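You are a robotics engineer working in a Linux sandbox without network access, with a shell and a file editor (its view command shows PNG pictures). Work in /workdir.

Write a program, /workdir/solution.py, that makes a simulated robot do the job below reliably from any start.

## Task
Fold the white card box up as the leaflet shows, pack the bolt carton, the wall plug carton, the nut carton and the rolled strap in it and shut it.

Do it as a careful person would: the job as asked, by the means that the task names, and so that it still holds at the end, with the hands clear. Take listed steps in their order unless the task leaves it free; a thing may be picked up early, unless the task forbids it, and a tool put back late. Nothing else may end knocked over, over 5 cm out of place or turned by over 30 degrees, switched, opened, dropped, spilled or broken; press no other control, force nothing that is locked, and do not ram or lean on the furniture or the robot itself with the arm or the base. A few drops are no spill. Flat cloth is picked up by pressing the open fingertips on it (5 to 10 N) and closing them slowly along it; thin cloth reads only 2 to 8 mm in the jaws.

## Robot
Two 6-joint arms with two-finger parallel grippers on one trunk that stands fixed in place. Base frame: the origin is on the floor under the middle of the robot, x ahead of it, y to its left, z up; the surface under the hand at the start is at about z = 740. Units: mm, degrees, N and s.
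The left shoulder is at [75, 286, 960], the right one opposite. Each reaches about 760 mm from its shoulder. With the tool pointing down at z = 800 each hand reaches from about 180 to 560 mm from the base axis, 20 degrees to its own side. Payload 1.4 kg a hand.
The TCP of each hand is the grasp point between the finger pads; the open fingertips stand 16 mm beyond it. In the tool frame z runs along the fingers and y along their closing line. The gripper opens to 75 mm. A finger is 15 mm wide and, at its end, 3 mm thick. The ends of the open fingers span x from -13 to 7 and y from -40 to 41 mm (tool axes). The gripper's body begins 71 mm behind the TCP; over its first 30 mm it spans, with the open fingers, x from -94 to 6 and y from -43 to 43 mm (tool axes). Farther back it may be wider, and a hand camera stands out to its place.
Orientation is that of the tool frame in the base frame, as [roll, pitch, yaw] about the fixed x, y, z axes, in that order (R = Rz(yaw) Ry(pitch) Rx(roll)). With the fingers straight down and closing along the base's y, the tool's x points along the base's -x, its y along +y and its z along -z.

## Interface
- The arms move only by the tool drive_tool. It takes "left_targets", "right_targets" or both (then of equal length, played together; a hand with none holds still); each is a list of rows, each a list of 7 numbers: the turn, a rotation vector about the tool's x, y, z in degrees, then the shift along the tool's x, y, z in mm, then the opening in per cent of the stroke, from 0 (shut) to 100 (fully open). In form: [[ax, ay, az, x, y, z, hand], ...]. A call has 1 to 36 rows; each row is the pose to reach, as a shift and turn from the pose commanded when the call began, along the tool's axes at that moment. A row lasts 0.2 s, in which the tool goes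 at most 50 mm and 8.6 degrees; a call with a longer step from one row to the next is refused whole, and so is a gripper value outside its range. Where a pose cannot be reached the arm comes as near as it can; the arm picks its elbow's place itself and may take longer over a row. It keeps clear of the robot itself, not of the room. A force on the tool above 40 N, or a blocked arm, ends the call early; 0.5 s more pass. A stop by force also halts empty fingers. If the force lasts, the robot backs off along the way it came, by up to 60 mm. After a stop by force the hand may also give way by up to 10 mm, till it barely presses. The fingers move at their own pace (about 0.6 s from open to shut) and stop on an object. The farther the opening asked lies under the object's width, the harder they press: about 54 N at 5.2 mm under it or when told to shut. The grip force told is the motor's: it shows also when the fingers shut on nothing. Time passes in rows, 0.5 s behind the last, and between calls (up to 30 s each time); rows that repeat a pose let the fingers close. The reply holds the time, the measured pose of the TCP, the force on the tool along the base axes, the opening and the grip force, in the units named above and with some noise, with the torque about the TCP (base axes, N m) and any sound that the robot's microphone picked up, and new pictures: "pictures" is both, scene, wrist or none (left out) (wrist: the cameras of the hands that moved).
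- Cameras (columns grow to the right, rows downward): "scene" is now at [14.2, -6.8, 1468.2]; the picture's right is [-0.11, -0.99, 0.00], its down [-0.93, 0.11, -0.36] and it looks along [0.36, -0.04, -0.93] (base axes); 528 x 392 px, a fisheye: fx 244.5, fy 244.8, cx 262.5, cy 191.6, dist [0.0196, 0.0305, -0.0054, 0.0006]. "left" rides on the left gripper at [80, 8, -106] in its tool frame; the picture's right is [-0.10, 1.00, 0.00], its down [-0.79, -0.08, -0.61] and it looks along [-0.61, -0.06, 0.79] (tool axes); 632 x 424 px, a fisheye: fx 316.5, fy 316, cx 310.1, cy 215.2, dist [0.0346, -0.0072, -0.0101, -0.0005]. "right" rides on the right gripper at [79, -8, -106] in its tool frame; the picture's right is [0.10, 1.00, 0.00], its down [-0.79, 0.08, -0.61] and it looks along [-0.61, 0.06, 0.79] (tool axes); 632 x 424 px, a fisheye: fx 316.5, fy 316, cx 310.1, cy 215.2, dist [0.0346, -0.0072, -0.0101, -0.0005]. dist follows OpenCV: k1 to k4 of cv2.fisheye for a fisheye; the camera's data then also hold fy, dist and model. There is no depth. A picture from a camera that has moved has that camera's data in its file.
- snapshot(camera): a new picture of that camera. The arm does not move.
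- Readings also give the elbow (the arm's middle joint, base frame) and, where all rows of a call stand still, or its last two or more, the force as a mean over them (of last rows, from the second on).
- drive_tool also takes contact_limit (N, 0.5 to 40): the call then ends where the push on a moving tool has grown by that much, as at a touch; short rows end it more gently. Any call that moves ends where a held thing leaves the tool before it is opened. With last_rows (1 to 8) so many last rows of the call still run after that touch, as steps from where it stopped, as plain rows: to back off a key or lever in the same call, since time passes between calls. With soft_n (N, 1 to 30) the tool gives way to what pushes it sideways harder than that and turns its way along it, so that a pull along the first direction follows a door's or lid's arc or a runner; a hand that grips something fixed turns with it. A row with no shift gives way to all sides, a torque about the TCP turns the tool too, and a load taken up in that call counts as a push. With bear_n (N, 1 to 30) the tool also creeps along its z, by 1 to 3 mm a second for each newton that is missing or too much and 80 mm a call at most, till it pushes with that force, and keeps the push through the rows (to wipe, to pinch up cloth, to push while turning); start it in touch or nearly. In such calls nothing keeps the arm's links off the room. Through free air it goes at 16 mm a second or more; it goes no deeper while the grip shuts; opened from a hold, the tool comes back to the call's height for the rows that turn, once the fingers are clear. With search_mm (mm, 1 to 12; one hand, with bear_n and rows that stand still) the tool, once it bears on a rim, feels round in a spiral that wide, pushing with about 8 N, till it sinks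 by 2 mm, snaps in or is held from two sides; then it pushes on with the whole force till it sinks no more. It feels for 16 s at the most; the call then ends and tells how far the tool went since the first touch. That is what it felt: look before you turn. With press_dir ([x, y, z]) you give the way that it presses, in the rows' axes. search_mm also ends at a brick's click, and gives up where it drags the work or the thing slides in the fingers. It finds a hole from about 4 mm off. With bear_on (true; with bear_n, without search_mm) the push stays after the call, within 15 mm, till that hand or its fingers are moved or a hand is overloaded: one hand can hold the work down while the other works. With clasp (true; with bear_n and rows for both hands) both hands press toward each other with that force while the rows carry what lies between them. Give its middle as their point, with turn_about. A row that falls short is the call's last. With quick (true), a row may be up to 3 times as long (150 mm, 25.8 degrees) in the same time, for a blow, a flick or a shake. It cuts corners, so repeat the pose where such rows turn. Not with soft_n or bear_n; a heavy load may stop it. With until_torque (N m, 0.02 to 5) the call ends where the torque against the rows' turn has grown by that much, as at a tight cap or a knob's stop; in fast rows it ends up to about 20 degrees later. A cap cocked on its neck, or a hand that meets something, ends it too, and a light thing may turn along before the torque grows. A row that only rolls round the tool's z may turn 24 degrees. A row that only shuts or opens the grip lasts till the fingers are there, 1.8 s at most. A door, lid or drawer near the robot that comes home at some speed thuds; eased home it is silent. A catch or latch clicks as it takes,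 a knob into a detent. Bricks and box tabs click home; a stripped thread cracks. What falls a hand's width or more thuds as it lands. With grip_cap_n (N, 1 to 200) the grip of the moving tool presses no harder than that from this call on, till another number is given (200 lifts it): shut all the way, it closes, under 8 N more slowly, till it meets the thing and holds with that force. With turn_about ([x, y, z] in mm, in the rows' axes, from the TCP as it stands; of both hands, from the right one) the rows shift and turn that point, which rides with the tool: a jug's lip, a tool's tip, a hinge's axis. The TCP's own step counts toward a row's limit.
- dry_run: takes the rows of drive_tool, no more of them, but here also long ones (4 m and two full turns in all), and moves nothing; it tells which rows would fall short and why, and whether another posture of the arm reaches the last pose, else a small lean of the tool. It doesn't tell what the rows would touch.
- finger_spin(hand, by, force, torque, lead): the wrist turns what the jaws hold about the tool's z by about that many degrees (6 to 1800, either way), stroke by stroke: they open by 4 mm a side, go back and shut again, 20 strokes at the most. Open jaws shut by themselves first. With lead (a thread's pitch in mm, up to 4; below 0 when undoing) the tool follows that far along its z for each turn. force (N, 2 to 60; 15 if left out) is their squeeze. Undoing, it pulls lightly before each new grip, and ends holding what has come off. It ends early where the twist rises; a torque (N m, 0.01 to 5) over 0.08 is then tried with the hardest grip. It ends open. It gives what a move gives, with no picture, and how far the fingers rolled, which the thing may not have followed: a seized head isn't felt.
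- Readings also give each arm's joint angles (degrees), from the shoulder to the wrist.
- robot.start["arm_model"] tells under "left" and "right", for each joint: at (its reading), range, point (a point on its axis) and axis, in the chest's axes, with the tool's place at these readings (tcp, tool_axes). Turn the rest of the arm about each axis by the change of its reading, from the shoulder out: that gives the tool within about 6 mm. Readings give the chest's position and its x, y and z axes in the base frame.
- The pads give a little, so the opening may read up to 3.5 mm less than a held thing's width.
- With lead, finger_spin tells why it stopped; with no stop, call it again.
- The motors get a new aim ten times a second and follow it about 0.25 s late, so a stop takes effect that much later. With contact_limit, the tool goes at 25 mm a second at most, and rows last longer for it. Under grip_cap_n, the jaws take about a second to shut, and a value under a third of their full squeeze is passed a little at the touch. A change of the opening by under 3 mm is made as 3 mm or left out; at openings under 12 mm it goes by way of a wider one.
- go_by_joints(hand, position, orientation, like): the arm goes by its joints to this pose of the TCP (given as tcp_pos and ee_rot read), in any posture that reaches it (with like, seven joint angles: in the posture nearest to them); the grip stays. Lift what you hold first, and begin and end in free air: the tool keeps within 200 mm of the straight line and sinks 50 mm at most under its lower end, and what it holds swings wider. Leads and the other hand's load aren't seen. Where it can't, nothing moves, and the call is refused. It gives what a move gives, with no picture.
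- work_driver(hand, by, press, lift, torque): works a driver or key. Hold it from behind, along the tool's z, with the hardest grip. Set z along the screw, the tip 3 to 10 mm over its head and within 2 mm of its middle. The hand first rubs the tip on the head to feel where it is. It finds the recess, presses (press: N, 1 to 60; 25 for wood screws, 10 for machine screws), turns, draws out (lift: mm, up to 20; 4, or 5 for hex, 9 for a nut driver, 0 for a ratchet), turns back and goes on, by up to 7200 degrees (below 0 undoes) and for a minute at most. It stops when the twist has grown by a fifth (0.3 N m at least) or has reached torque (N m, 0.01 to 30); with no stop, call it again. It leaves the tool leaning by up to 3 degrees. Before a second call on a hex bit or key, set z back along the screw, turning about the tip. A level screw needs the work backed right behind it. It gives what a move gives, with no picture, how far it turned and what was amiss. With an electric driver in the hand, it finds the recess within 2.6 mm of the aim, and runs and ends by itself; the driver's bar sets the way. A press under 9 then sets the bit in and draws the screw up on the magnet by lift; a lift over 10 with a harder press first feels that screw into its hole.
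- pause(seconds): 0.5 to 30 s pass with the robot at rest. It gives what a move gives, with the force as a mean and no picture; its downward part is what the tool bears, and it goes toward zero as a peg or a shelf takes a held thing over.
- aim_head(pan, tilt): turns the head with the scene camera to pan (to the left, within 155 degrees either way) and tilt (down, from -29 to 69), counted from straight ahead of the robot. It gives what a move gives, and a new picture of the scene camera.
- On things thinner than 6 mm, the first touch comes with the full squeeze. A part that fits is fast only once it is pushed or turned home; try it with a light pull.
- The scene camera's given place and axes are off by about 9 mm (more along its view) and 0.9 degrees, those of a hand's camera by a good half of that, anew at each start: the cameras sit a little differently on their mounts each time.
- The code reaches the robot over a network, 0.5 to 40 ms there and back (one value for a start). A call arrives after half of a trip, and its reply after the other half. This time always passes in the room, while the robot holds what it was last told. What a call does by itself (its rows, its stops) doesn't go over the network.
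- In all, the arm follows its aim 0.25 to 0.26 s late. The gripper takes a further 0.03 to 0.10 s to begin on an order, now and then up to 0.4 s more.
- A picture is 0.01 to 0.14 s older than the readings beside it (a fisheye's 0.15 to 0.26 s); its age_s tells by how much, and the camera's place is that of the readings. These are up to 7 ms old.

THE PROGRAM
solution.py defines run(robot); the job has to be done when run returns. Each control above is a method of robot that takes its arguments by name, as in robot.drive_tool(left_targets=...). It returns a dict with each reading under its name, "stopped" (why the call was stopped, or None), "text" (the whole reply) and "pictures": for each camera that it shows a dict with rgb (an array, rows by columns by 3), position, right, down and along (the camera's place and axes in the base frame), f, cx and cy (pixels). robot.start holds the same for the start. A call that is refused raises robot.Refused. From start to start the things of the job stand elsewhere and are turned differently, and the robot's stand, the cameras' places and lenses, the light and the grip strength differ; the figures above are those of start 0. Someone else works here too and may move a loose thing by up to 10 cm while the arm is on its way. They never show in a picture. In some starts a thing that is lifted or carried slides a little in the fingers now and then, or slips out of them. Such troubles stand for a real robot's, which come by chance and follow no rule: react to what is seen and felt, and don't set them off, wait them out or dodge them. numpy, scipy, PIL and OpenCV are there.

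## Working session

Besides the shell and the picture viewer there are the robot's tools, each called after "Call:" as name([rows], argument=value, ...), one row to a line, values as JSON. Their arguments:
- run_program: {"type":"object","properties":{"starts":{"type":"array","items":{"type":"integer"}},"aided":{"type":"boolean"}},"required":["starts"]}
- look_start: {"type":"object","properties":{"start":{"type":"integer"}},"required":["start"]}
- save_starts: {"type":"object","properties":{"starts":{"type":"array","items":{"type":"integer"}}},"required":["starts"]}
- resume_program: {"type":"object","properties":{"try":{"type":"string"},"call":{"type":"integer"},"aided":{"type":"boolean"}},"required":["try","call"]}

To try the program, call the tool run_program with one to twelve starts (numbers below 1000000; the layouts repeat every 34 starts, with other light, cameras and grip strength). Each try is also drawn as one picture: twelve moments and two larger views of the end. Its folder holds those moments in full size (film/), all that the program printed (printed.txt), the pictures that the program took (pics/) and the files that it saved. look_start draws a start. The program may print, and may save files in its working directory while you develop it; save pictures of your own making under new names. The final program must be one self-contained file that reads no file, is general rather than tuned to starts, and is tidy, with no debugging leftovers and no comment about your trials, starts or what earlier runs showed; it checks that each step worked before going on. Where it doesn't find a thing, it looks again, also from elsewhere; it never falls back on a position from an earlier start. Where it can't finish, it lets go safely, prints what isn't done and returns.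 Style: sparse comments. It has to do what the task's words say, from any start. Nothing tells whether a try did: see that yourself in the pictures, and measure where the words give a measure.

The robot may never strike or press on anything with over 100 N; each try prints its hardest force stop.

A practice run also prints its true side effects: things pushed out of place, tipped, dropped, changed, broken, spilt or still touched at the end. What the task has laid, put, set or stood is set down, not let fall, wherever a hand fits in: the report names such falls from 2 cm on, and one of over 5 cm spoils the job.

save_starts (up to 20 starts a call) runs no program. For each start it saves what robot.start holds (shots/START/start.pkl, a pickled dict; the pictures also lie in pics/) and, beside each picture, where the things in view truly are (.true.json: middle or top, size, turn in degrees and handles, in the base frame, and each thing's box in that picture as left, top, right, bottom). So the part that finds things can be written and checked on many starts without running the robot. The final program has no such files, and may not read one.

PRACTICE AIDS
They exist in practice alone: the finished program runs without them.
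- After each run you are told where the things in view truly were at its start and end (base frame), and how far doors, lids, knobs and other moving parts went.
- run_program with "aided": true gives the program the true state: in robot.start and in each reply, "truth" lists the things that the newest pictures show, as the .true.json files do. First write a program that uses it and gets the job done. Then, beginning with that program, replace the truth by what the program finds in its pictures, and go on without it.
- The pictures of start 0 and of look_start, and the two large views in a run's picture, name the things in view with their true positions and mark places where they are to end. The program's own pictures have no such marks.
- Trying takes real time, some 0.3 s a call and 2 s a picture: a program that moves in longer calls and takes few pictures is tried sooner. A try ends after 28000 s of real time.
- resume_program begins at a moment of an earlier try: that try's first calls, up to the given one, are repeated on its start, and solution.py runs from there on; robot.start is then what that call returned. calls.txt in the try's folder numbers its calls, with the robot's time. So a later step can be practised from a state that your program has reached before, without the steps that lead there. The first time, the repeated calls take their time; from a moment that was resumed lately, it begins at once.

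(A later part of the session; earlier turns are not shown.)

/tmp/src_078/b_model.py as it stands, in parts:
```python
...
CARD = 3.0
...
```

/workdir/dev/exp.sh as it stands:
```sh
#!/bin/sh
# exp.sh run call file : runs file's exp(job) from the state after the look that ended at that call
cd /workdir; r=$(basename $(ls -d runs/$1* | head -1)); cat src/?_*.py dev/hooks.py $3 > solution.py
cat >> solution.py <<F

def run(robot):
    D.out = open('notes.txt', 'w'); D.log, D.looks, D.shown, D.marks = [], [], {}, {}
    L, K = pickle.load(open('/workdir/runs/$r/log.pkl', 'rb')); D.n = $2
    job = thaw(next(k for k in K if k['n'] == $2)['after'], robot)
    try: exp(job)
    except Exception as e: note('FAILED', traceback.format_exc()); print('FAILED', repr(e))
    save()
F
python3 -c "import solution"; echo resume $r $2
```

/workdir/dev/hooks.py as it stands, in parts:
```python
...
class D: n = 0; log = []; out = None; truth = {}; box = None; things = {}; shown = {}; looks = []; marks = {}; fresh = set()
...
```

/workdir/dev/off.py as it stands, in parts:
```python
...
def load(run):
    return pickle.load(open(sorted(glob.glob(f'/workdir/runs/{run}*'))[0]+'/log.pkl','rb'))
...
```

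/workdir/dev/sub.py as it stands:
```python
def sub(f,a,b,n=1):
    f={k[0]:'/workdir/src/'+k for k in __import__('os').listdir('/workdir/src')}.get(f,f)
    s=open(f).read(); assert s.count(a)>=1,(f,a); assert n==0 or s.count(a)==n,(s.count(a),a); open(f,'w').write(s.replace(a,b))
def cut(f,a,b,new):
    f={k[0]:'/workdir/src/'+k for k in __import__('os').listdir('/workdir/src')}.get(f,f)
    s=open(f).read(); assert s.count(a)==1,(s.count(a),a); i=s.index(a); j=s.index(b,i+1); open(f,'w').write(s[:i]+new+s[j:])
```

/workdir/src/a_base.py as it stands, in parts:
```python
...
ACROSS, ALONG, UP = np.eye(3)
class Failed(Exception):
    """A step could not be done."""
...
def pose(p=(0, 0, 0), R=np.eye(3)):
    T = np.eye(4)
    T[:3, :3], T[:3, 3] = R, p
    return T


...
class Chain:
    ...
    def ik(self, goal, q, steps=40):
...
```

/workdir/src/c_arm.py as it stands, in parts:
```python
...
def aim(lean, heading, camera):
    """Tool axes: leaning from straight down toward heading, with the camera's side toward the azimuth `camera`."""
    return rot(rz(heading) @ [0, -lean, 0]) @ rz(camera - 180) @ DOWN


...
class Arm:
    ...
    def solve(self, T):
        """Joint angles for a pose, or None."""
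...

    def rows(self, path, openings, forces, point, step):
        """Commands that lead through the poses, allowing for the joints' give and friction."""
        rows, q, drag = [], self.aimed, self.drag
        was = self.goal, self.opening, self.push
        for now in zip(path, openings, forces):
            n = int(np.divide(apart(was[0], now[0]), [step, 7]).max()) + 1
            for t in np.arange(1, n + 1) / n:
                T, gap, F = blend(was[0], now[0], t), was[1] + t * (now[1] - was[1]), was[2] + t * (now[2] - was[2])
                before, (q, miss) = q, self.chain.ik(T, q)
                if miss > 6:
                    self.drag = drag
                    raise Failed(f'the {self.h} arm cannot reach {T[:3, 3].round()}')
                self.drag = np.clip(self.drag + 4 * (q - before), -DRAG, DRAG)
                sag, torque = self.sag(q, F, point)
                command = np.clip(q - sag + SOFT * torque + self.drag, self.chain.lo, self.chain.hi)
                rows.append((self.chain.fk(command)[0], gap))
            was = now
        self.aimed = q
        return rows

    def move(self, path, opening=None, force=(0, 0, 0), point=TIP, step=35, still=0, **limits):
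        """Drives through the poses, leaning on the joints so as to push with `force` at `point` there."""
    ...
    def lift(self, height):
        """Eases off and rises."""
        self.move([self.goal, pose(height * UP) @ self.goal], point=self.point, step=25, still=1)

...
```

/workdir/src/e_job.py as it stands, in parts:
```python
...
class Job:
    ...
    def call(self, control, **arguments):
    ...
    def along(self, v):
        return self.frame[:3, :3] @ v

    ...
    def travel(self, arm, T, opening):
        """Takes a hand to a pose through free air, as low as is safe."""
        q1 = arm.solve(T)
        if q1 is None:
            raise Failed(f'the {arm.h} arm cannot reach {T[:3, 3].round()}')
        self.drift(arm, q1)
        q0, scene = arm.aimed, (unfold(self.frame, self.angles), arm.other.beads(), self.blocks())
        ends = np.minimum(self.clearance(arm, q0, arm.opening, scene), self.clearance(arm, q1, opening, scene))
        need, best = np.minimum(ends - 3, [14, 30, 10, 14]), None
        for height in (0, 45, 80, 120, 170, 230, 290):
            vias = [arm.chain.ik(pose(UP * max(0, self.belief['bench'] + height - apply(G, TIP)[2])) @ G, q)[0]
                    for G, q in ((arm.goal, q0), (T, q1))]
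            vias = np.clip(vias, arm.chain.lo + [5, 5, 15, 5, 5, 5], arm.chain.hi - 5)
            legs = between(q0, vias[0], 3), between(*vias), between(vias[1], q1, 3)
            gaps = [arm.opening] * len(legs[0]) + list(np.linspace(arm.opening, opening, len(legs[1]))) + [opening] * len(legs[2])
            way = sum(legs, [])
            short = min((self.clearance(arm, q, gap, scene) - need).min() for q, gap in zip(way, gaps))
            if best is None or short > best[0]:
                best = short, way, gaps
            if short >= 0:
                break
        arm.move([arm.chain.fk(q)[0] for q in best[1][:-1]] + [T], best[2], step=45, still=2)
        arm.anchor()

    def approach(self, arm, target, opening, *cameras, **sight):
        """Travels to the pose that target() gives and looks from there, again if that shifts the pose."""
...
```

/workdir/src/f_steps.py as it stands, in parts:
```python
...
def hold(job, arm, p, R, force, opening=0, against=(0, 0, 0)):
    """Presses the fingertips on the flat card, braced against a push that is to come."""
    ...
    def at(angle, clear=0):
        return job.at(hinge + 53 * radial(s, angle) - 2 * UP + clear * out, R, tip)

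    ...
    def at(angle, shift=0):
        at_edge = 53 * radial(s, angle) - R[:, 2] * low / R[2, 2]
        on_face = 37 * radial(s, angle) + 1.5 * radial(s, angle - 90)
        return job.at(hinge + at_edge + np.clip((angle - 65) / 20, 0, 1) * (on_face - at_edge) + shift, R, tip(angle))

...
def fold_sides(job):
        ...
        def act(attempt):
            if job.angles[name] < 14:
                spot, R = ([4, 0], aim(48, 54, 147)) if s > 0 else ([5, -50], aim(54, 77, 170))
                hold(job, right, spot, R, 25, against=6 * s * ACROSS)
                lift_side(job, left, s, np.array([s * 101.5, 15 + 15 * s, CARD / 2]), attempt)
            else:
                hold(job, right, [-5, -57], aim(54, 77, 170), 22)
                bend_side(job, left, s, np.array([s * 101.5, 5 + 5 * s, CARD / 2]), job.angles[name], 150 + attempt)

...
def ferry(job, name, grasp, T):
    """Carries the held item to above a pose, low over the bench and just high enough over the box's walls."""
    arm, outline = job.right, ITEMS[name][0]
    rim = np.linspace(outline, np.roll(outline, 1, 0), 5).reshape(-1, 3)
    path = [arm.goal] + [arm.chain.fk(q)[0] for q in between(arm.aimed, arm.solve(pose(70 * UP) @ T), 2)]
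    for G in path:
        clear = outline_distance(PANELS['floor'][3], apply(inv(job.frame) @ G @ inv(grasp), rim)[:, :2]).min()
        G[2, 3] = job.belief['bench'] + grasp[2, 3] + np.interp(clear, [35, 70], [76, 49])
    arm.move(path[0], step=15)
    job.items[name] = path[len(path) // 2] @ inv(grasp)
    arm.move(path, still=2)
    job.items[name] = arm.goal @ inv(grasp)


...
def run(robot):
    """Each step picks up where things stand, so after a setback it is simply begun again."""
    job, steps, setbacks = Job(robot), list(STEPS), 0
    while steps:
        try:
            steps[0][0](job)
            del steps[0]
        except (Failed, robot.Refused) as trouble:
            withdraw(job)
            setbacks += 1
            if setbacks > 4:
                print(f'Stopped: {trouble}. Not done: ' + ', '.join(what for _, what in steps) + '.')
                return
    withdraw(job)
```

View /workdir/runs/087_start57/film.png

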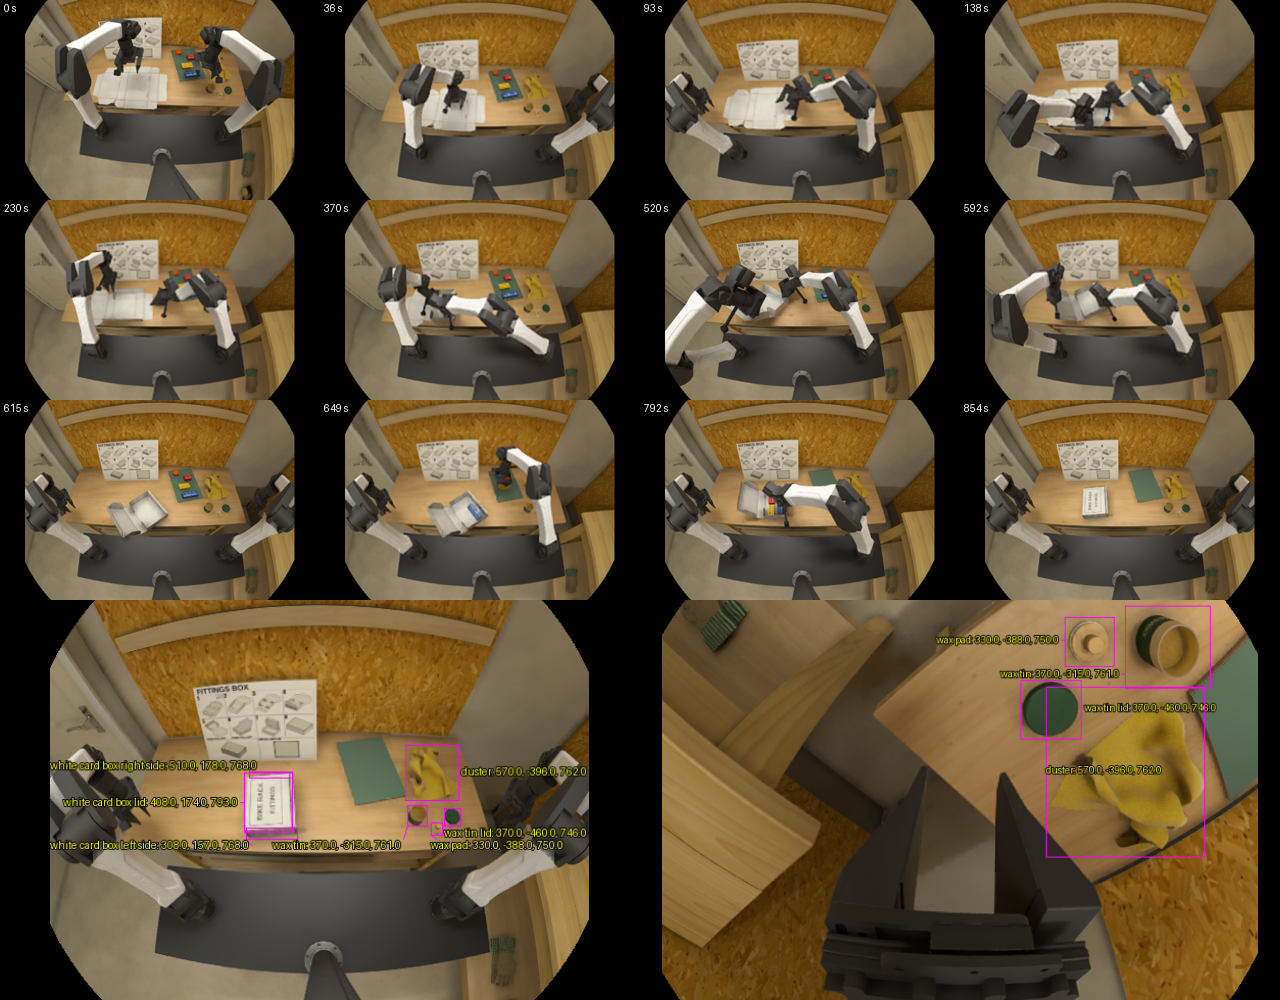

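```bash
cd /workdir && sed -n '/== shut/,$p' runs/087_start51/notes.txt | cut -c1-170; sed -n '/== fold_wings/,/== fold_flap/p' runs/087_start49/notes.txt | cut -c1-150; sed -n '/== fold_sides/,/== fold_ears/p' runs/087_start40/notes.txt | cut -c1-130; python3 - <<'E'
import pickle,numpy as np
np.set_printoptions(suppress=True,precision=1,linewidth=200)
for r,ns in (('087_start40',(88,89,90,95,96)),('087_start41',(98,99,105,106))):
    L,K=pickle.load(open(f'/workdir/runs/{r}/log.pkl','rb'))
    for l in L:
        if l['n'] in ns: print(l['n'],l['at'][:20],l['now'].get('right_joint angles'),l['now'].get('right_wrist_force'),l['now'].get('right_tcp_pos'),l['cmd']['right'][:3,3])
E
```

```text
[336] == shut clock 741.0
[338] approach<take_wall<seize r q 60 0.71 [358  86  37   0] err [-6.3 -5.5 -1.1  0. ] lid=25
[345] close<shut rs q 68 0.67 [411 168   6   0] err [-5.  -7.5 -1.   0. ] flap=61(58)
[355] tuck_flap<close<shut rs q 39 0.63 [411 172   6   0] err [-4.9 -5.7 -1.4  0. ] back=92(90) lid=56(58)
[361] tuck_flap<close<shut rs q 21 0.39 [413 174   6   0] err [-3.1 -5.3  0.2  0. ] back=86(87) lid=67(83)* flap=48(93)*
[365] is_shut<shut s q 16 0.48 [418 176   6   0] err [ 1.6 -1.3 -0.8  0. ] back=46(87)* lid=50(83)* flap=41(93)*
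[368] is_shut<shut ls q 43 0.54 [412 173   6   0] err [-4.2 -4.5 -0.6  0. ] back=89(87) lid=76(83)* flap=87(93)
[375] is_shut<shut s q 19 0.64 [413 172   6   0] err [-2.9 -4.7 -0.8  0. ] lid=77(92)*
[377] is_shut<shut l q 28 0.77 [412 170   6   0] err [-4.2 -7.4 -1.1  0. ] lid=92(92)
[377] DONE
[234] == fold_wings clock 506.3
[238] fold_wings sr q 53 0.82 [405 216  59  19] err [-7.9  9.2  1.3  0.1]
[241] approach<fold_wing<fold_wings l q 24 0.78 [405 216  59  19] err [-7.   9.5  1.  -0.1] nw=3(0)
[250] check<fold_wings ls q 48 0.53 [401 218  59  21] err [-8.5 10.4  1.3  0.6] nw=88(84)
[252] approach<fold_wing<fold_wings l q 25 0.65 [400 218  60  21] err [-8.7 10.2  1.6  0.6] lid=-3(-2)
[261] check<fold_wings ls q 78 0.66 [400 217  60  21] err [-8.1  9.4  1.8 -0.3] fw=79(85)*
[263] approach<fold_wing<fold_wings l q 50 0.64 [400 218  60  21] err [-8.1 10.   1.6 -0.3] fw=80(85)
[272] check<fold_wings ls q 79 0.67 [400 218  60  21] err [-9.2  8.6  1.7 -0.2] fw=84(88)
[274] == fold_flap clock 608.3
[64] == fold_sides clock 108.0
[67] approach<hold<fold_sides r q 27 0.98 [387 253   0   0] err [-12.9  12.9   2.5  -0. ]
[70] approach<catch<lift_side l q 21 0.70 [386 253   0   0] err [-14.1  10.1   2.4  -0. ]
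[74] check<fold_sides l q 24 0.75 [386 254   0   0] err [-14.2  10.7   2.2  -0. ] ns=31(27)
[77] approach<hold<fold_sides r q 23 0.88 [385 257   1   0] err [-15.   13.9   2.5  -0. ]
[84] check<fold_sides l q 35 0.71 [386 258   0   0] err [-15.1  12.7   2.3  -0. ] ns=80(80)
[88] approach<hold<fold_sides r q 25 0.93 [387 258   0   0] err [-14.3  12.9   2.3  -0. ]
[89]   !! hold<fold_sides stopped in row 8 (right hand): the force on the tool passed its limit at 40 N (the readings are from aft
[92] check<fold_sides l q 43 0.72 [388 258   0   0] err [-15.   11.5   2.5  -0. ]
[95] approach<hold<fold_sides r q 26 0.98 [387 260   1   0] err [-15.8  13.4   2.6  -0. ]
[99] approach<catch<lift_side l q 25 0.70 [389 260   1   0] err [-15.1  11.5   2.6  -0. ]
[100]   LOW elbow/gap/limit/plate/block lift_side<fold_sides left [67.4 10.1 16.  66.  69.4] [  8.9  50.4  75.2  66.2  88.2 -81.1]
[103] check<fold_sides l q 33 0.74 [390 261   1   0] err [-13.3  10.6   1.6  -0. ] fs=18(18)
[106] approach<hold<fold_sides r q 28 0.97 [389 264   1   0] err [-14.   14.8   1.8  -0. ]
[113] check<fold_sides l q 34 0.53 [390 264   1   0] err [-13.2  11.5   1.8  -0. ] fs=82(83)
[115] == fold_ears clock 218.2
88 view<approach<hold None None None [403.8 226.5 760.3]
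89 hold<fold_sides [52.1, 66.5, 0.0, 76.8, -11.7, 88.9, 93.0] [-1.7, -2.2, 4.4] [413.6, 231.4, 746.7] [403.8 226.5 760.3]
90 back_off<fold_sides [52.1, 66.5, 0.0, 76.8, -11.7, 88.8, 93.0] [-2.0, -1.3, 3.6] [413.6, 231.7, 747.1] [413.6 231.4 746.7]
95 view<approach<hold None None None [408.5 230.2 771.4]
96 hold<fold_sides [52.4, 67.8, 0.0, 75.9, -9.5, 90.0, 91.8] [-8.2, -7.0, 26.1] [409.8, 227.2, 731.5] [408.5 230.2 771.4]
98 view<approach<hold None None None [374.  259.1 783.6]
99 hold<fold_sides [58.3, 64.2, 0.0, 80.3, -18.5, 96.4, 87.3] [0.7, -0.2, 2.8] [377.5, 262.2, 765.0] [374.  259.1 783.6]
105 view<approach<hold None None None [375.  259.5 788.3]
106 hold<fold_sides [58.0, 65.1, 0.0, 80.2, -16.9, 95.7, 86.2] [-7.4, -3.6, 24.0] [374.6, 255.3, 750.1] [375.  259.5 788.3]
```

```bash
cd /workdir && cat > /tmp/x.py <<'E'
def exp(job):
    arm, p, R, force, against = job.right, [4, 0], aim(48, 54, 147), 25, 6 * ACROSS
    for k in (0.1, 0.3, 0.5, 0.7, 0.82, 0.92, 1):
        try:
            arm.move(job.at([*p, CARD], R), force=k * k * job.along(against) - k * force * UP, step=8)
        except Stopped as e: print('stopped')
        print(k, arm.force, job.now['right_tcp_pos'], arm.readings, arm.chain.ik(arm.cmd, arm.readings)[0] - arm.readings)
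    job.call('snapshot', camera='right'); job.call('snapshot', camera='scene')
E
sh dev/exp.sh 087_start40 88 /tmp/x.py
```

```text
resume 087_start40 88
```

Call:
resume_program(try="087_start40", call=88, aided=true)

```text
start 40: the program ran to its end; ended at 172 s after 9 calls; force stops 0; side effects: fittings box is still touched; picture: runs/088_start40/film.png
truly, at the start (base frame, mm): white card box middle [445.0, 88.0, 741.0], turned -9.0 degrees; bolt carton middle [628.0, -236.0, 763.0], turned -100.0 degrees; white card box inside top [445.0, 90.0, 743.0], turned -9.0 degrees; wall plug carton middle [553.0, -243.0, 763.0], turned -100.0 degrees; nut carton middle [490.0, -182.0, 763.0], turned -100.0 degrees; rolled strap middle [417.0, -246.0, 763.0], turned -100.0 degrees; white card box left side middle [318.0, 107.0, 741.0], turned to -0.0 degrees (shut 90.0, open 0.0); white card box left front ear middle [303.0, 5.0, 741.0], turned to -0.0 degrees (shut 90.0, open 0.0); white card box left back ear middle [333.0, 208.0, 741.0], turned to 0.0 degrees (shut 90.0, open 0.0); white card box front wall middle [429.0, -14.0, 741.0], turned to -0.0 degrees (shut 90.0, open 0.0); white card box wall top middle [425.0, -44.0, 741.0], turned to -0.0 degrees (shut 90.0, open 0.0); wax tin middle [420.0, -415.0, 761.0], turned -90.0 degrees; white card box inner wall middle [421.0, -73.0, 741.0], turned to -0.0 degrees (shut 90.0, open 0.0); white card box back wall middle [460.0, 190.0, 741.0], turned to -0.0 degrees (shut 90.0, open 0.0); fittings board middle [525.0, -218.0, 746.0], turned -100.0 degrees; white card box left lid wing middle [359.0, 308.0, 741.0], turned to 0.0 degrees (shut 90.0, open 0.0)
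truly, at the end (base frame, mm): white card box middle [405.0, 249.0, 741.0], turned -2.0 degrees; bolt carton middle [628.0, -236.0, 763.0], turned -100.0 degrees; white card box inside top [405.0, 251.0, 743.0], turned -2.0 degrees; wall plug carton middle [553.0, -243.0, 763.0], turned -100.0 degrees; nut carton middle [490.0, -182.0, 763.0], turned -100.0 degrees; rolled strap middle [417.0, -246.0, 763.0], turned -100.0 degrees; white card box front wall middle [402.0, 146.0, 742.0], turned to 0.3 degrees (shut 90.0, open 0.0); white card box left side middle [299.0, 253.0, 768.0], turned to 79.6 degrees (shut 90.0, open 0.0); white card box back wall middle [408.0, 353.0, 741.0], turned to 0.1 degrees (shut 90.0, open 0.0); white card box right back ear middle [536.0, 348.0, 742.0], turned to 0.2 degrees (shut 90.0, open 0.0); white card box wall top middle [401.0, 116.0, 742.0], turned to -0.0 degrees (shut 90.0, open 0.0); white card box right side middle [533.0, 246.0, 742.0], turned to 0.3 degrees (shut 90.0, open 0.0); white card box left front ear middle [295.0, 150.0, 767.0], turned to -0.8 degrees (shut 90.0, open 0.0); white card box inner wall middle [400.0, 87.0, 742.0], turned to -0.0 degrees (shut 90.0, open 0.0); white card box left back ear middle [301.0, 355.0, 767.0], turned to -0.8 degrees (shut 90.0, open 0.0); white card box right front ear middle [530.0, 143.0, 742.0], turned to 0.2 degrees (shut 90.0, open 0.0)
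truly, parts that move: white card box left side turns from 90 (shut) to 0 (open) degrees: -0 at the start, -0 to 137.1 on the way, 79.6 at the end; white card box left front ear turns from 90 (shut) to 0 (open) degrees: -0 at the start, -5 to 0.1 on the way, -0.8 at the end; white card box left back ear turns from 90 (shut) to 0 (open) degrees: 0 at the start, -5 to 0.4 on the way, -0.8 at the end; white card box front wall turns from 90 (shut) to 0 (open) degrees: -0 at the start, -0 to 0.3 on the way, 0.3 at the end; white card box wall top turns from 90 (shut) to 0 (open) degrees: -0 at the start, -0 to -0 on the way, -0 at the end; white card box inner wall turns from 90 (shut) to 0 (open) degrees: -0 at the start, -0 to -0 on the way, -0 at the end; white card box back wall turns from 90 (shut) to 0 (open) degrees: -0 at the start, -0 to 0.1 on the way, 0.1 at the end; white card box left lid wing turns from 90 (shut) to 0 (open) degrees: 0 at the start, 0 to 0 on the way, 0 at the end
0.1 [-2.8 -2.1  4.8] [409.3, 227.5, 748.1] [52.5 65.2 76.5 -7.  90.2 92.9] [-0.1  0.6 -0.2  1.4  0.6 -0.1]
0.3 [-2.4 -3.7  9.9] [409.6, 227.0, 744.9] [52.5 65.6 76.9 -8.2 90.2 92.7] [-0.1  1.  -0.2  5.2  1.4 -0.9]
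0.5 [-5.1 -5.5 15.3] [410.1, 226.2, 742.1] [52.4 66.  76.9 -8.7 90.1 92.6] [-0.2  1.5  0.3  8.2  2.6 -1.7]
0.7 [-6.  -7.4 21.3] [411.7, 226.6, 739.7] [52.3 66.6 76.7 -9.5 90.  92.5] [-0.3  1.7  0.9 11.3  4.  -2.6]
0.82 [-7.9 -6.3 24.7] [413.0, 226.1, 737.2] [52.1 67.1 76.4 -9.8 89.8 92.4] [-0.3  1.6  1.4 13.   5.2 -3. ]
0.92 [-6.7 -4.6 24.9] [412.6, 224.5, 734.2] [ 52.   67.2  77.  -10.7  89.8  92.4] [-0.4  1.9  1.  15.   6.  -3.4]
1 [-5.5 -1.2 23.7] [412.8, 223.5, 732.2] [ 52.   67.4  77.  -10.7  89.8  92.3] [-0.5  2.   1.1 15.8  6.8 -3.6]
```

```bash
cd /workdir && cat > /tmp/x.py <<'E'
def exp(job):
    arm, p, R, force, against = job.right, [4, 0], aim(48, 54, 147), 25, 6 * ACROSS
    fast = (0.1, 0.3, 0.5, 0.7, 0.82, 0.92, 1)
    slow = np.linspace(0.1, 1, 14)
    for ks in (slow, fast, slow, fast, slow, fast, slow, fast):
        try:
            arm.move([job.at([*p, CARD], R)] * len(ks), force=[k * k * job.along(against) - k * force * UP for k in ks], step=8)
        except Stopped as e: print('stopped', str(e)[:50])
        print(len(ks), arm.force, job.now['right_tcp_pos'])
        arm.lift(45); job.approach(arm, lambda: job.at([*p, 20], R), 0); print('   box', D.box)
E
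sh dev/exp.sh 087_start40 88 /tmp/x.py
```

```text
resume 087_start40 88
```

Call:
resume_program(try="087_start40", call=88, aided=true)

```text
start 40: the program ran to its end; ended at 218 s after 34 calls; force stops 2, the hardest at 40 N; side effects: none; picture: runs/089_start40/film.png
truly, at the start (base frame, mm): white card box middle [445.0, 88.0, 741.0], turned -9.0 degrees; bolt carton middle [628.0, -236.0, 763.0], turned -100.0 degrees; white card box inside top [445.0, 90.0, 743.0], turned -9.0 degrees; wall plug carton middle [553.0, -243.0, 763.0], turned -100.0 degrees; nut carton middle [490.0, -182.0, 763.0], turned -100.0 degrees; rolled strap middle [417.0, -246.0, 763.0], turned -100.0 degrees; white card box left side middle [318.0, 107.0, 741.0], turned to -0.0 degrees (shut 90.0, open 0.0); white card box left front ear middle [303.0, 5.0, 741.0], turned to -0.0 degrees (shut 90.0, open 0.0); white card box left back ear middle [333.0, 208.0, 741.0], turned to 0.0 degrees (shut 90.0, open 0.0); white card box front wall middle [429.0, -14.0, 741.0], turned to -0.0 degrees (shut 90.0, open 0.0); white card box wall top middle [425.0, -44.0, 741.0], turned to -0.0 degrees (shut 90.0, open 0.0); wax tin middle [420.0, -415.0, 761.0], turned -90.0 degrees; white card box inner wall middle [421.0, -73.0, 741.0], turned to -0.0 degrees (shut 90.0, open 0.0); white card box back wall middle [460.0, 190.0, 741.0], turned to -0.0 degrees (shut 90.0, open 0.0); fittings board middle [525.0, -218.0, 746.0], turned -100.0 degrees; white card box left lid wing middle [359.0, 308.0, 741.0], turned to 0.0 degrees (shut 90.0, open 0.0)
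truly, at the end (base frame, mm): white card box middle [418.0, 265.0, 741.0], turned -2.0 degrees; bolt carton middle [628.0, -236.0, 763.0], turned -100.0 degrees; white card box inside top [418.0, 267.0, 743.0], turned -2.0 degrees; wall plug carton middle [553.0, -243.0, 763.0], turned -100.0 degrees; nut carton middle [490.0, -182.0, 763.0], turned -100.0 degrees; rolled strap middle [417.0, -246.0, 763.0], turned -100.0 degrees; white card box left side middle [312.0, 268.0, 768.0], turned to 79.4 degrees (shut 90.0, open 0.0); white card box front wall middle [416.0, 162.0, 742.0], turned to 0.2 degrees (shut 90.0, open 0.0); white card box wall top middle [415.0, 132.0, 742.0], turned to -0.0 degrees (shut 90.0, open 0.0); white card box left front ear middle [309.0, 165.0, 767.0], turned to -0.8 degrees (shut 90.0, open 0.0); white card box right side middle [546.0, 262.0, 742.0], turned to 0.3 degrees (shut 90.0, open 0.0); white card box back wall middle [421.0, 368.0, 742.0], turned to 0.0 degrees (shut 90.0, open 0.0); white card box right back ear middle [549.0, 364.0, 742.0], turned to 0.3 degrees (shut 90.0, open 0.0); white card box inner wall middle [414.0, 103.0, 742.0], turned to -0.0 degrees (shut 90.0, open 0.0); white card box left back ear middle [314.0, 370.0, 767.0], turned to -0.8 degrees (shut 90.0, open 0.0); white card box right front ear middle [544.0, 159.0, 742.0], turned to 0.3 degrees (shut 90.0, open 0.0)
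truly, parts that move: white card box left side turns from 90 (shut) to 0 (open) degrees: -0 at the start, -0 to 79.6 on the way, 79.4 at the end; white card box left front ear turns from 90 (shut) to 0 (open) degrees: -0 at the start, -0.8 to -0 on the way, -0.8 at the end; white card box left back ear turns from 90 (shut) to 0 (open) degrees: 0 at the start, -0.8 to 0 on the way, -0.8 at the end; white card box front wall turns from 90 (shut) to 0 (open) degrees: -0 at the start, -0 to 0.4 on the way, 0.2 at the end; white card box wall top turns from 90 (shut) to 0 (open) degrees: -0 at the start, -0 to -0 on the way, -0 at the end; white card box inner wall turns from 90 (shut) to 0 (open) degrees: -0 at the start, -0 to -0 on the way, -0 at the end; white card box back wall turns from 90 (shut) to 0 (open) degrees: -0 at the start, -0 to 0.1 on the way, 0 at the end; white card box left lid wing turns from 90 (shut) to 0 (open) degrees: 0 at the start, 0 to 0 on the way, 0 at the end
14 [-8.4 -2.8 24.2] [411.8, 222.9, 730.7]
   box [404. 248.  -2.   0.]
7 [-5.8 -3.3 24.2] [409.9, 224.3, 731.2]
   box [405. 250.  -2.   0.]
14 [-5.8 -3.2 24.8] [409.5, 226.3, 731.3]
   box [407. 253.  -2.   0.]
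7 [-6.5 -3.3 24.7] [408.5, 227.8, 731.4]
   box [409. 255.  -2.   0.]
14 [-5.9 -4.4 24.4] [411.6, 228.6, 731.3]
   box [412. 258.  -2.   0.]
stopped the right arm was stopped in row 9 (right hand): t
7 [-0.8 -0.7  4.4] [415.2, 238.0, 746.3]
   box [414. 260.  -2.   0.]
stopped the right arm was stopped in row 15 (right hand): 
14 [-1.8 -0.5  2.8] [413.2, 238.9, 746.9]
   box [416. 263.  -2.   0.]
7 [-7.3 -8.4 25.6] [412.0, 233.8, 733.2]
   box [418. 265.  -2.   0.]
```

```bash
cd /workdir && python3 - <<'E'
exec(open('/workdir/dev/sub.py').read())
sub('f','''                spot, R = ([4, 0], aim(48, 54, 147)) if s > 0 else ([5, -50], aim(54, 77, 170))
                hold(job, right, spot, R, 25, against=6 * s * ACROSS)
''','''                holder = ([4, 0], aim(48, 54, 147), 21.5) if s > 0 else ([5, -50], aim(54, 77, 170), 25)
                hold(job, right, *holder, against=6 * s * ACROSS)
''')
E
cat > /tmp/x.py <<'E'
def exp(job):
    arm, p, R = job.right, [4, 0], aim(48, 54, 147)
    for i in range(7):
        try: hold(job, arm, p, R, 21.5, against=6 * ACROSS)
        except Stopped as e: print('stopped', str(e)[:50])
        print(arm.force, job.now['right_tcp_pos'], D.box)
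        arm.lift(45)
    fold_sides(job)
E
sh dev/exp.sh 087_start40 88 /tmp/x.py
```

```text
resume 087_start40 88
```

Call:
resume_program(try="087_start40", call=88, aided=true)

```text
start 40: the program ran to its end; ended at 279 s after 59 calls; force stops 0; side effects: none; picture: runs/090_start40/film.png
truly, at the start (base frame, mm): white card box middle [445.0, 88.0, 741.0], turned -9.0 degrees; bolt carton middle [628.0, -236.0, 763.0], turned -100.0 degrees; white card box inside top [445.0, 90.0, 743.0], turned -9.0 degrees; wall plug carton middle [553.0, -243.0, 763.0], turned -100.0 degrees; nut carton middle [490.0, -182.0, 763.0], turned -100.0 degrees; rolled strap middle [417.0, -246.0, 763.0], turned -100.0 degrees; white card box left side middle [318.0, 107.0, 741.0], turned to -0.0 degrees (shut 90.0, open 0.0); white card box left front ear middle [303.0, 5.0, 741.0], turned to -0.0 degrees (shut 90.0, open 0.0); white card box left back ear middle [333.0, 208.0, 741.0], turned to 0.0 degrees (shut 90.0, open 0.0); white card box front wall middle [429.0, -14.0, 741.0], turned to -0.0 degrees (shut 90.0, open 0.0); white card box wall top middle [425.0, -44.0, 741.0], turned to -0.0 degrees (shut 90.0, open 0.0); wax tin middle [420.0, -415.0, 761.0], turned -90.0 degrees; white card box inner wall middle [421.0, -73.0, 741.0], turned to -0.0 degrees (shut 90.0, open 0.0); white card box back wall middle [460.0, 190.0, 741.0], turned to -0.0 degrees (shut 90.0, open 0.0); fittings board middle [525.0, -218.0, 746.0], turned -100.0 degrees; white card box left lid wing middle [359.0, 308.0, 741.0], turned to 0.0 degrees (shut 90.0, open 0.0)
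truly, at the end (base frame, mm): white card box middle [406.0, 244.0, 741.0], turned -2.0 degrees; bolt carton middle [628.0, -236.0, 763.0], turned -100.0 degrees; white card box inside top [406.0, 246.0, 743.0], turned -2.0 degrees; white card box front wall middle [402.0, 141.0, 742.0], turned to 0.1 degrees (shut 90.0, open 0.0); white card box wall top middle [401.0, 111.0, 742.0], turned to -0.0 degrees (shut 90.0, open 0.0); white card box inner wall middle [399.0, 82.0, 742.0], turned to -0.0 degrees (shut 90.0, open 0.0); white card box left front ear middle [295.0, 146.0, 767.0], turned to -0.7 degrees (shut 90.0, open 0.0); white card box right back ear middle [515.0, 342.0, 768.0], turned to -0.0 degrees (shut 90.0, open 0.0); white card box left side middle [300.0, 249.0, 768.0], turned to 79.2 degrees (shut 90.0, open 0.0); white card box right front ear middle [507.0, 138.0, 768.0], turned to -0.0 degrees (shut 90.0, open 0.0); white card box right side middle [511.0, 240.0, 768.0], turned to 82.7 degrees (shut 90.0, open 0.0); white card box back wall middle [410.0, 348.0, 742.0], turned to 0.0 degrees (shut 90.0, open 0.0); white card box right lid wing middle [532.0, 444.0, 742.0], turned to 0.1 degrees (shut 90.0, open 0.0); white card box lid middle [414.0, 445.0, 742.0], turned to -0.0 degrees (shut 90.0, open 0.0); white card box left back ear middle [304.0, 351.0, 767.0], turned to -0.7 degrees (shut 90.0, open 0.0); white card box lid flap middle [418.0, 539.0, 742.0], turned to 0.0 degrees (shut 90.0, open 0.0)
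truly, parts that move: white card box left side turns from 90 (shut) to 0 (open) degrees: -0 at the start, -0 to 79.6 on the way, 79.2 at the end; white card box left front ear turns from 90 (shut) to 0 (open) degrees: -0 at the start, -0.8 to -0 on the way, -0.7 at the end; white card box left back ear turns from 90 (shut) to 0 (open) degrees: 0 at the start, -0.8 to 0 on the way, -0.7 at the end; white card box front wall turns from 90 (shut) to 0 (open) degrees: -0 at the start, -0 to 0.3 on the way, 0.1 at the end; white card box wall top turns from 90 (shut) to 0 (open) degrees: -0 at the start, -0 to -0 on the way, -0 at the end; white card box inner wall turns from 90 (shut) to 0 (open) degrees: -0 at the start, -0 to -0 on the way, -0 at the end; white card box back wall turns from 90 (shut) to 0 (open) degrees: -0 at the start, -0 to 0.1 on the way, 0 at the end; white card box left lid wing turns from 90 (shut) to 0 (open) degrees: 0 at the start, 0 to 0 on the way, 0 at the end
[-7.8 -5.5 24. ] [409.5, 225.7, 736.9] [401. 245.  -2.   0.]
[-7.7 -5.7 24.8] [408.5, 225.7, 736.6] [402. 247.  -2.   0.]
[-6.7 -6.  23.5] [407.5, 228.0, 736.8] [403. 248.  -2.   0.]
[-8.3 -5.3 23.5] [410.0, 225.7, 737.0] [405. 249.  -2.   0.]
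[-6.7 -7.2 24.1] [410.4, 228.7, 737.7] [407. 251.  -2.   0.]
[-8.2 -5.1 23.1] [412.3, 226.2, 736.8] [409. 254.  -2.   0.]
[-6.9 -7.2 24.7] [413.6, 226.8, 736.3] [411. 254.  -2.   0.]
```

```bash
cd /workdir && tail -n +8 runs/090_start40/notes.txt | cut -c1-130
```

```text
[119] approach<hold<drag l q 28 0.77 [393 265   1   0] err [-17.6   9.3   2.6  -0. ]
[125] check<drag_blank<fold_sides ls q 64 0.87 [391 251   0   0] err [-13.3  11.3   2.6  -0. ]
[128] approach<hold<fold_sides r q 27 0.98 [391 252   0   0] err [-13.   12.5   2.6  -0. ]
[131] approach<catch<lift_side l q 25 0.68 [392 253   0   0] err [-13.6  10.8   2.7  -0. ]
[132]   LOW elbow/gap/limit/plate/block lift_side<fold_sides<exp left [67.1 10.1 15.5 66.  72. ] [ 10.   51.5  73.2  66.9  88.1 -8
[135] check<fold_sides<exp l q 32 0.76 [393 253   0   0] err [-12.9   9.7   1.7  -0. ] fs=16(16)
[138] approach<hold<fold_sides r q 27 0.95 [393 256   0   0] err [-13.   14.5   1.8  -0. ]
[145] check<fold_sides<exp l q 35 0.54 [394 257   0   0] err [-12.3  12.8   1.8  -0. ] fs=82(83)
```

```bash
cd /workdir && python3 - <<'E'
exec(open('/workdir/dev/sub.py').read())
sub('c','''    def rows(self, path''','''    def reach(self, T):
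        q = self.solve(T)
        if q is None:
            raise Failed(f'the {self.h} arm cannot reach {T[:3, 3].round()}')
        return q

    def rows(self, path''')
sub('e','''        q1 = arm.solve(T)
        if q1 is None:
            raise Failed(f'the {arm.h} arm cannot reach {T[:3, 3].round()}')
''','''        q1 = arm.reach(T)
''')
sub('f','arm.solve(pose(70 * UP) @ T), 2)','arm.reach(pose(70 * UP) @ T), 2)')
sub('f','except (Failed, robot.Refused) as trouble','except (Failed, robot.Refused, np.linalg.LinAlgError) as trouble')
E
cat src/?_*.py > /tmp/all.py; python3 - <<'E'
import ast,re,collections
s=open('/tmp/all.py').read(); t=ast.parse(s)
use=collections.Counter(re.findall(r'\b\w+\b',s))
for n in ast.walk(t):
    if isinstance(n,(ast.FunctionDef,ast.ClassDef)) and use[n.name]<2: print('unused',n.name)
    if isinstance(n,ast.FunctionDef):
        names=collections.Counter(x.id for x in ast.walk(n) if isinstance(x,ast.Name) and isinstance(x.ctx,ast.Load))
        for a in n.args.args:
            if not names[a.arg] and a.arg!='self': print('arg',n.name,a.arg)
        for x in ast.walk(n):
            if isinstance(x,ast.Name) and isinstance(x.ctx,ast.Store) and not names[x.id] and x.id!='_': print('var',n.name,x.id)
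    if isinstance(n,ast.Attribute) and isinstance(n.ctx,ast.Store) and use[n.attr]<2: print('attr',n.attr)
for n in t.body:
    if isinstance(n,ast.Assign):
        for x in ast.walk(n):
            if isinstance(x,ast.Name) and isinstance(x.ctx,ast.Store) and use[x.id]<2: print('const',x.id)
print(len(s.split('\n')), sum(len(l)>120 for l in s.split('\n')), max(len(l) for l in s.split('\n')))
E
grep -n '#' /tmp/all.py | cut -c1-150; awk 'length>120 {print FILENAME": "FNR": "$0}' src/?_*.py | cut -c5-
```

```text
var make_edges at
var make_edges axis
unused run
unused on_plane
unused __getitem__
unused __setitem__
arg drag attempt
1962 22 137
158:# The blank, in its own frame: origin under the middle of the floor, x across, y toward the lid.
282:# name: (outline, width in the jaws, place on the box's floor)
291:SOFT = np.array([0.19, 0.19, 0.19, 2.3, 3.0, 5.7])  # give of the motors, degrees per N m
292:FLEX = np.array([0.1, 0.08, 0.05, 0.6, 0.6, 0.8])  # give beyond the motors, which no reading shows
293:DRAG = np.array([0.1, 0.38, 0.33, 0.5, 0.5, 0.4])  # lag from friction, degrees
553:# Logarithms of red over green and of blue over green, counted from white.
601:        # Faces are the brighter the more they look upward, and a cut edge is dark.
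923:    # Seeing
1016:    # Moving
1085:# Getting ready
1185:        # The blank turns only while it slides, so a short way gets a detour.
1220:# The sides and their ears
1346:# The double front wall
1348:FRONT = -15  # where along the wall the right hand works
1407:    # wall, top, inner, place on the inner wall, push, press
1427:    # The fingers stay a little open until they are down, or they would seize the wall too high.
1430:    # The tabs scrape on the floor; lifting the pinched wall lets them slide to their slots.
1511:# Back wall and lid
1669:# Packing
1819:# Shutting
1917:            # Seen from behind, a lid that is ajar stands out against the bench.
b_model.py: 66:     parts += [((-44, 0, -110), (-44, 0, -150), 31), ((-10, 0, -112), (75, 0, -122), 11), ((88, -6, -118), (88, 6, -118), 20)]
b_model.py: 68:         for z, back in ((14, -5), (8, -10), (1, -15), (-7, -20), (-16, -25), (-26, -32), (-37, -42), (-48, -55), (-60, -80)):
b_model.py: 81:                  (p[3] - 6 * axis[3], p[3] + 6 * axis[3], 35), (p[3], p[4], 30), (p[4] - 45 * axis[4], p[4] + 35 * axis[4], 35)])
c_arm.py: 176:                 self.job.call('go_by_joints', hand=self.h, position=self.cmd[:3, 3].tolist(), orientation=angles.tolist(),
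d_sight.py: 143:         p = p + CARD / 2 * np.where((side[own] == side[joined])[:, None], corner * np.where(cut, sign, 1)[:, None], across)
d_sight.py: 156:         q = uv[:, None, None] + s[:, None, None] * normal[:, None, None] + np.linspace(-1, 1, 7)[:, None] * t[:, None, None]
d_sight.py: 159:         step = np.where(sure[:, None], np.maximum(step + 0.6 * (warmth[:, 4:] - warmth[:, :-4]), -0.35 * step), np.abs(step))
d_sight.py: 200:             around = cv2.dilate(inside, cv2.getStructuringElement(cv2.MORPH_ELLIPSE, (2 * int(rim / cell) + 1,) * 2)) - inside
e_job.py: 159:             found += [(rectangle(200, 900)[:, :2] + [self.edge + 462 + 0.36 * z, outline[:, 1].max() + 480], bench + z + 60)
e_job.py: 166:                          min((balls[:, 2] - balls[:, 3]).min() - self.belief['bench'], plate_gap(balls)), block_gap(balls, blocks)])
e_job.py: 180:             gaps = [arm.opening] * len(legs[0]) + list(np.linspace(arm.opening, opening, len(legs[1]))) + [opening] * len(legs[2])
f_steps.py: 88:     """Slides the blank to where both arms can work on it, clear of the leaflet or, for work on its near side, of the robot."""
f_steps.py: 168:         return job.along(min(angle / 2.6, 5) * radial(s, angle + 90) - np.interp(angle, [28, 48], [push, 8]) * radial(s, 0.8 * angle))
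f_steps.py: 271:     return apply(unfold(np.eye(4), dict(wall=wall, top=top, inner=inner))[panel], PANELS[panel][1] * [0, 1, 0] - r * ALONG)
f_steps.py: 326:     keys = np.array([(84, top, inner, -4, 2, 0), (82, top + 9, inner + 3, 14, 2, 1), (82, top + 16, inner + 6, 32, 2, 2),
f_steps.py: 412:         standing = {'wall': (89, 89), 'top': (87, 88) if job.clicks else (71, 73), 'inner': (92, 93) if job.clicks else (105, 107)}
f_steps.py: 549:             job.insist(f'the {wing} is not folded in', left, lambda n: fold_wing(job, left, s, wing, 148 + 3 * n), check)
f_steps.py: 607:     poses = [job.items[name] @ pose(R=rz(angle)) @ grasp for angle in range(0, 360, 30 if name == 'rolled strap' else 180)]
f_steps.py: 633:         return place(p + ITEM_HEIGHT * UP, aim(np.interp(np.linalg.norm(p[:2] - shoulder), [520, 730], [15, 56]), heading, heading + 90))
f_steps.py: 666:         arm.move([pose((arm.goal[2, 3] - T[2, 3] - 8) * UP) @ T, T], step=15, still=2, force=[0 * UP, -UP], contact_limit=12)
f_steps.py: 793:     job.look(arm.h, 'scene', stray=3, unknown=[{'lid': (77, 88), 'flap': (90, 92)}, {'lid': (66, 86), 'flap': (30, 55)}])
f_steps.py: 797:     path = [touching(unfold(job.frame, dict(back=90, lid=lid)), 'lid', [0, 240, 0], job.frame[:3, :3] @ aim(36, 70, 160))
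```

```bash
cd /workdir && wc -l src/*.py && awk 'length>120 {print FILENAME": "FNR": "length}' src/?_*.py && cat src/a_base.py
```

```text
  155 src/a_base.py
  131 src/b_model.py
  179 src/c_arm.py
  401 src/d_sight.py
  216 src/e_job.py
  879 src/f_steps.py
 1961 total
src/b_model.py: 66: 125
src/b_model.py: 68: 125
src/b_model.py: 81: 129
src/c_arm.py: 176: 122
src/d_sight.py: 143: 123
src/d_sight.py: 156: 124
src/d_sight.py: 159: 125
src/d_sight.py: 200: 126
src/e_job.py: 159: 124
src/e_job.py: 166: 132
src/e_job.py: 180: 130
src/f_steps.py: 88: 127
src/f_steps.py: 168: 134
src/f_steps.py: 271: 123
src/f_steps.py: 326: 121
src/f_steps.py: 412: 131
src/f_steps.py: 549: 121
src/f_steps.py: 607: 123
src/f_steps.py: 633: 137
src/f_steps.py: 666: 125
src/f_steps.py: 793: 121
src/f_steps.py: 797: 121
import contextlib
import itertools
import re

import numpy as np
import cv2
from scipy.ndimage import grey_dilation, map_coordinates
from scipy.spatial.distance import cdist
from scipy.spatial.transform import Rotation as Rot

HANDS = ('left', 'right')
DOWN = np.diag([-1.0, 1.0, -1.0])
ACROSS, ALONG, UP = np.eye(3)


class Failed(Exception):
    """A step could not be done."""


class Stopped(Failed):
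    """A move ended early."""


def unit(v):
    v = np.asarray(v, float)
    return v / np.linalg.norm(v)


def rot(v):
    """Rotation matrix of a rotation vector in degrees."""
    return cv2.Rodrigues(np.radians(np.asarray(v, float)))[0]


def rotvec(R):
    return Rot.from_matrix(R[:3, :3]).as_rotvec(degrees=True)


def rx(a):
    return rot([a, 0, 0])


def rz(a):
    return rot([0, 0, a])


def pose(p=(0, 0, 0), R=np.eye(3)):
    T = np.eye(4)
    T[:3, :3], T[:3, 3] = R, p
    return T


def inv(T):
    return pose(-T[:3, :3].T @ T[:3, 3], T[:3, :3].T)


def apply(T, p):
    return np.asarray(p, float) @ T[:3, :3].T + T[:3, 3]


def turn(point, axis, angle):
    R = rot(np.asarray(axis, float) * angle)
    return pose(point - R @ point, R)


def blend(A, B, t):
    return pose(A[:3, 3] + t * (B[:3, 3] - A[:3, 3]), A[:3, :3] @ rot(t * rotvec(A[:3, :3].T @ B[:3, :3])))


def apart(A, B):
    """Distance and angle between two poses."""
    return np.linalg.norm(B[:3, 3] - A[:3, 3]), np.linalg.norm(rotvec(A[:3, :3].T @ B[:3, :3]))


def yaw_of(T):
    return azimuth(T[:, 0])


def azimuth(v):
    return np.degrees(np.arctan2(v[1], v[0]))


def read_pose(r, h):
    return pose(r[h + '_tcp_pos'], Rot.from_euler('xyz', r[h + '_ee_rot'], degrees=True).as_matrix())


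class Chain:
    """Kinematics of one arm in the base frame."""

    def __init__(self, start, h):
        m = start['arm_model'][h]
        k = [i for i, r in enumerate(m['range']) if r[1] > r[0]]
        self.k = k
        chest = np.round(np.array(start['chest position']) / 10) * 10
        self.at = np.array(m['at'])[k]
        self.lo, self.hi = np.array(m['range'])[k].T
        self.point = np.array(m['point'])[k] + chest
        self.axis = np.array([unit(a) for a in np.array(m['axis'])[k]])
        self.tool = pose(m['tcp'] + chest, Rot.from_matrix(np.array(m['tool_axes']).T).as_matrix())

    def fk(self, q):
        T, pts, axes = np.eye(4), [], []
        for p, a, d in zip(self.point, self.axis, q - self.at):
            pts.append(apply(T, p))
            axes.append(T[:3, :3] @ a)
            T = T @ turn(p, a, d)
        return T @ self.tool, np.array(pts), np.array(axes)

    def ik(self, goal, q, steps=40):
        q = np.array(q, float)
        for _ in range(steps):
            T, pts, axes = self.fk(q)
            e = np.r_[goal[:3, 3] - T[:3, 3], 3 * rotvec(goal[:3, :3] @ T[:3, :3].T)]
            if np.abs(e).max() < 0.05:
                break
            J = np.vstack([np.radians(np.cross(axes, T[:3, 3] - pts)).T, 3 * axes.T])
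            dq = np.linalg.solve(J.T @ J + 0.01 * np.eye(6), J.T @ e)
            q = np.clip(q + dq * min(1, 25 / np.abs(dq).max()), self.lo, self.hi)
        return q, np.linalg.norm(e)


class Camera:
    """Fisheye camera; T is its pose in whatever frame the points are given in."""

    def __init__(self, pic):
        self.rgb = pic.get('rgb')
        self.f = np.array([pic['f'], pic.get('fy', pic['f'])])
        self.c = np.array([pic['cx'], pic['cy']])
        self.k = np.array(pic.get('dist', [0, 0, 0, 0]), float)
        R = np.array([pic['right'], pic['down'], pic['along']], float).T
        self.T = pose(pic['position'], Rot.from_matrix(R).as_matrix())

    def warp(self, t):
        t2 = t * t
        return t * (1 + t2 * (self.k[0] + t2 * (self.k[1] + t2 * (self.k[2] + t2 * self.k[3]))))

    def pixel(self, q):
        r = np.hypot(q[..., 0], q[..., 1]) + 1e-9
        t = np.minimum(np.arctan2(r, q[..., 2]), 1.5)
        return q[..., :2] * (self.warp(t) / r)[..., None] * self.f + self.c

    def project(self, p, T=None):
        return self.pixel(apply(inv(self.T if T is None else T), p))

    def ray(self, uv):
        d = (np.asarray(uv, float) - self.c) / self.f
        td = np.linalg.norm(d, axis=-1) + 1e-9
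        t = td.copy()
        for _ in range(8):
            t = t * td / self.warp(t)
        return np.concatenate([d * (np.sin(t) / td)[..., None], np.cos(t)[..., None]], -1)

    def on_plane(self, uv, z, T=None):
        T = self.T if T is None else T
        d = self.ray(uv) @ T[:3, :3].T
        return T[:3, 3] + d * ((z - T[2, 3]) / d[..., 2])[..., None]
```

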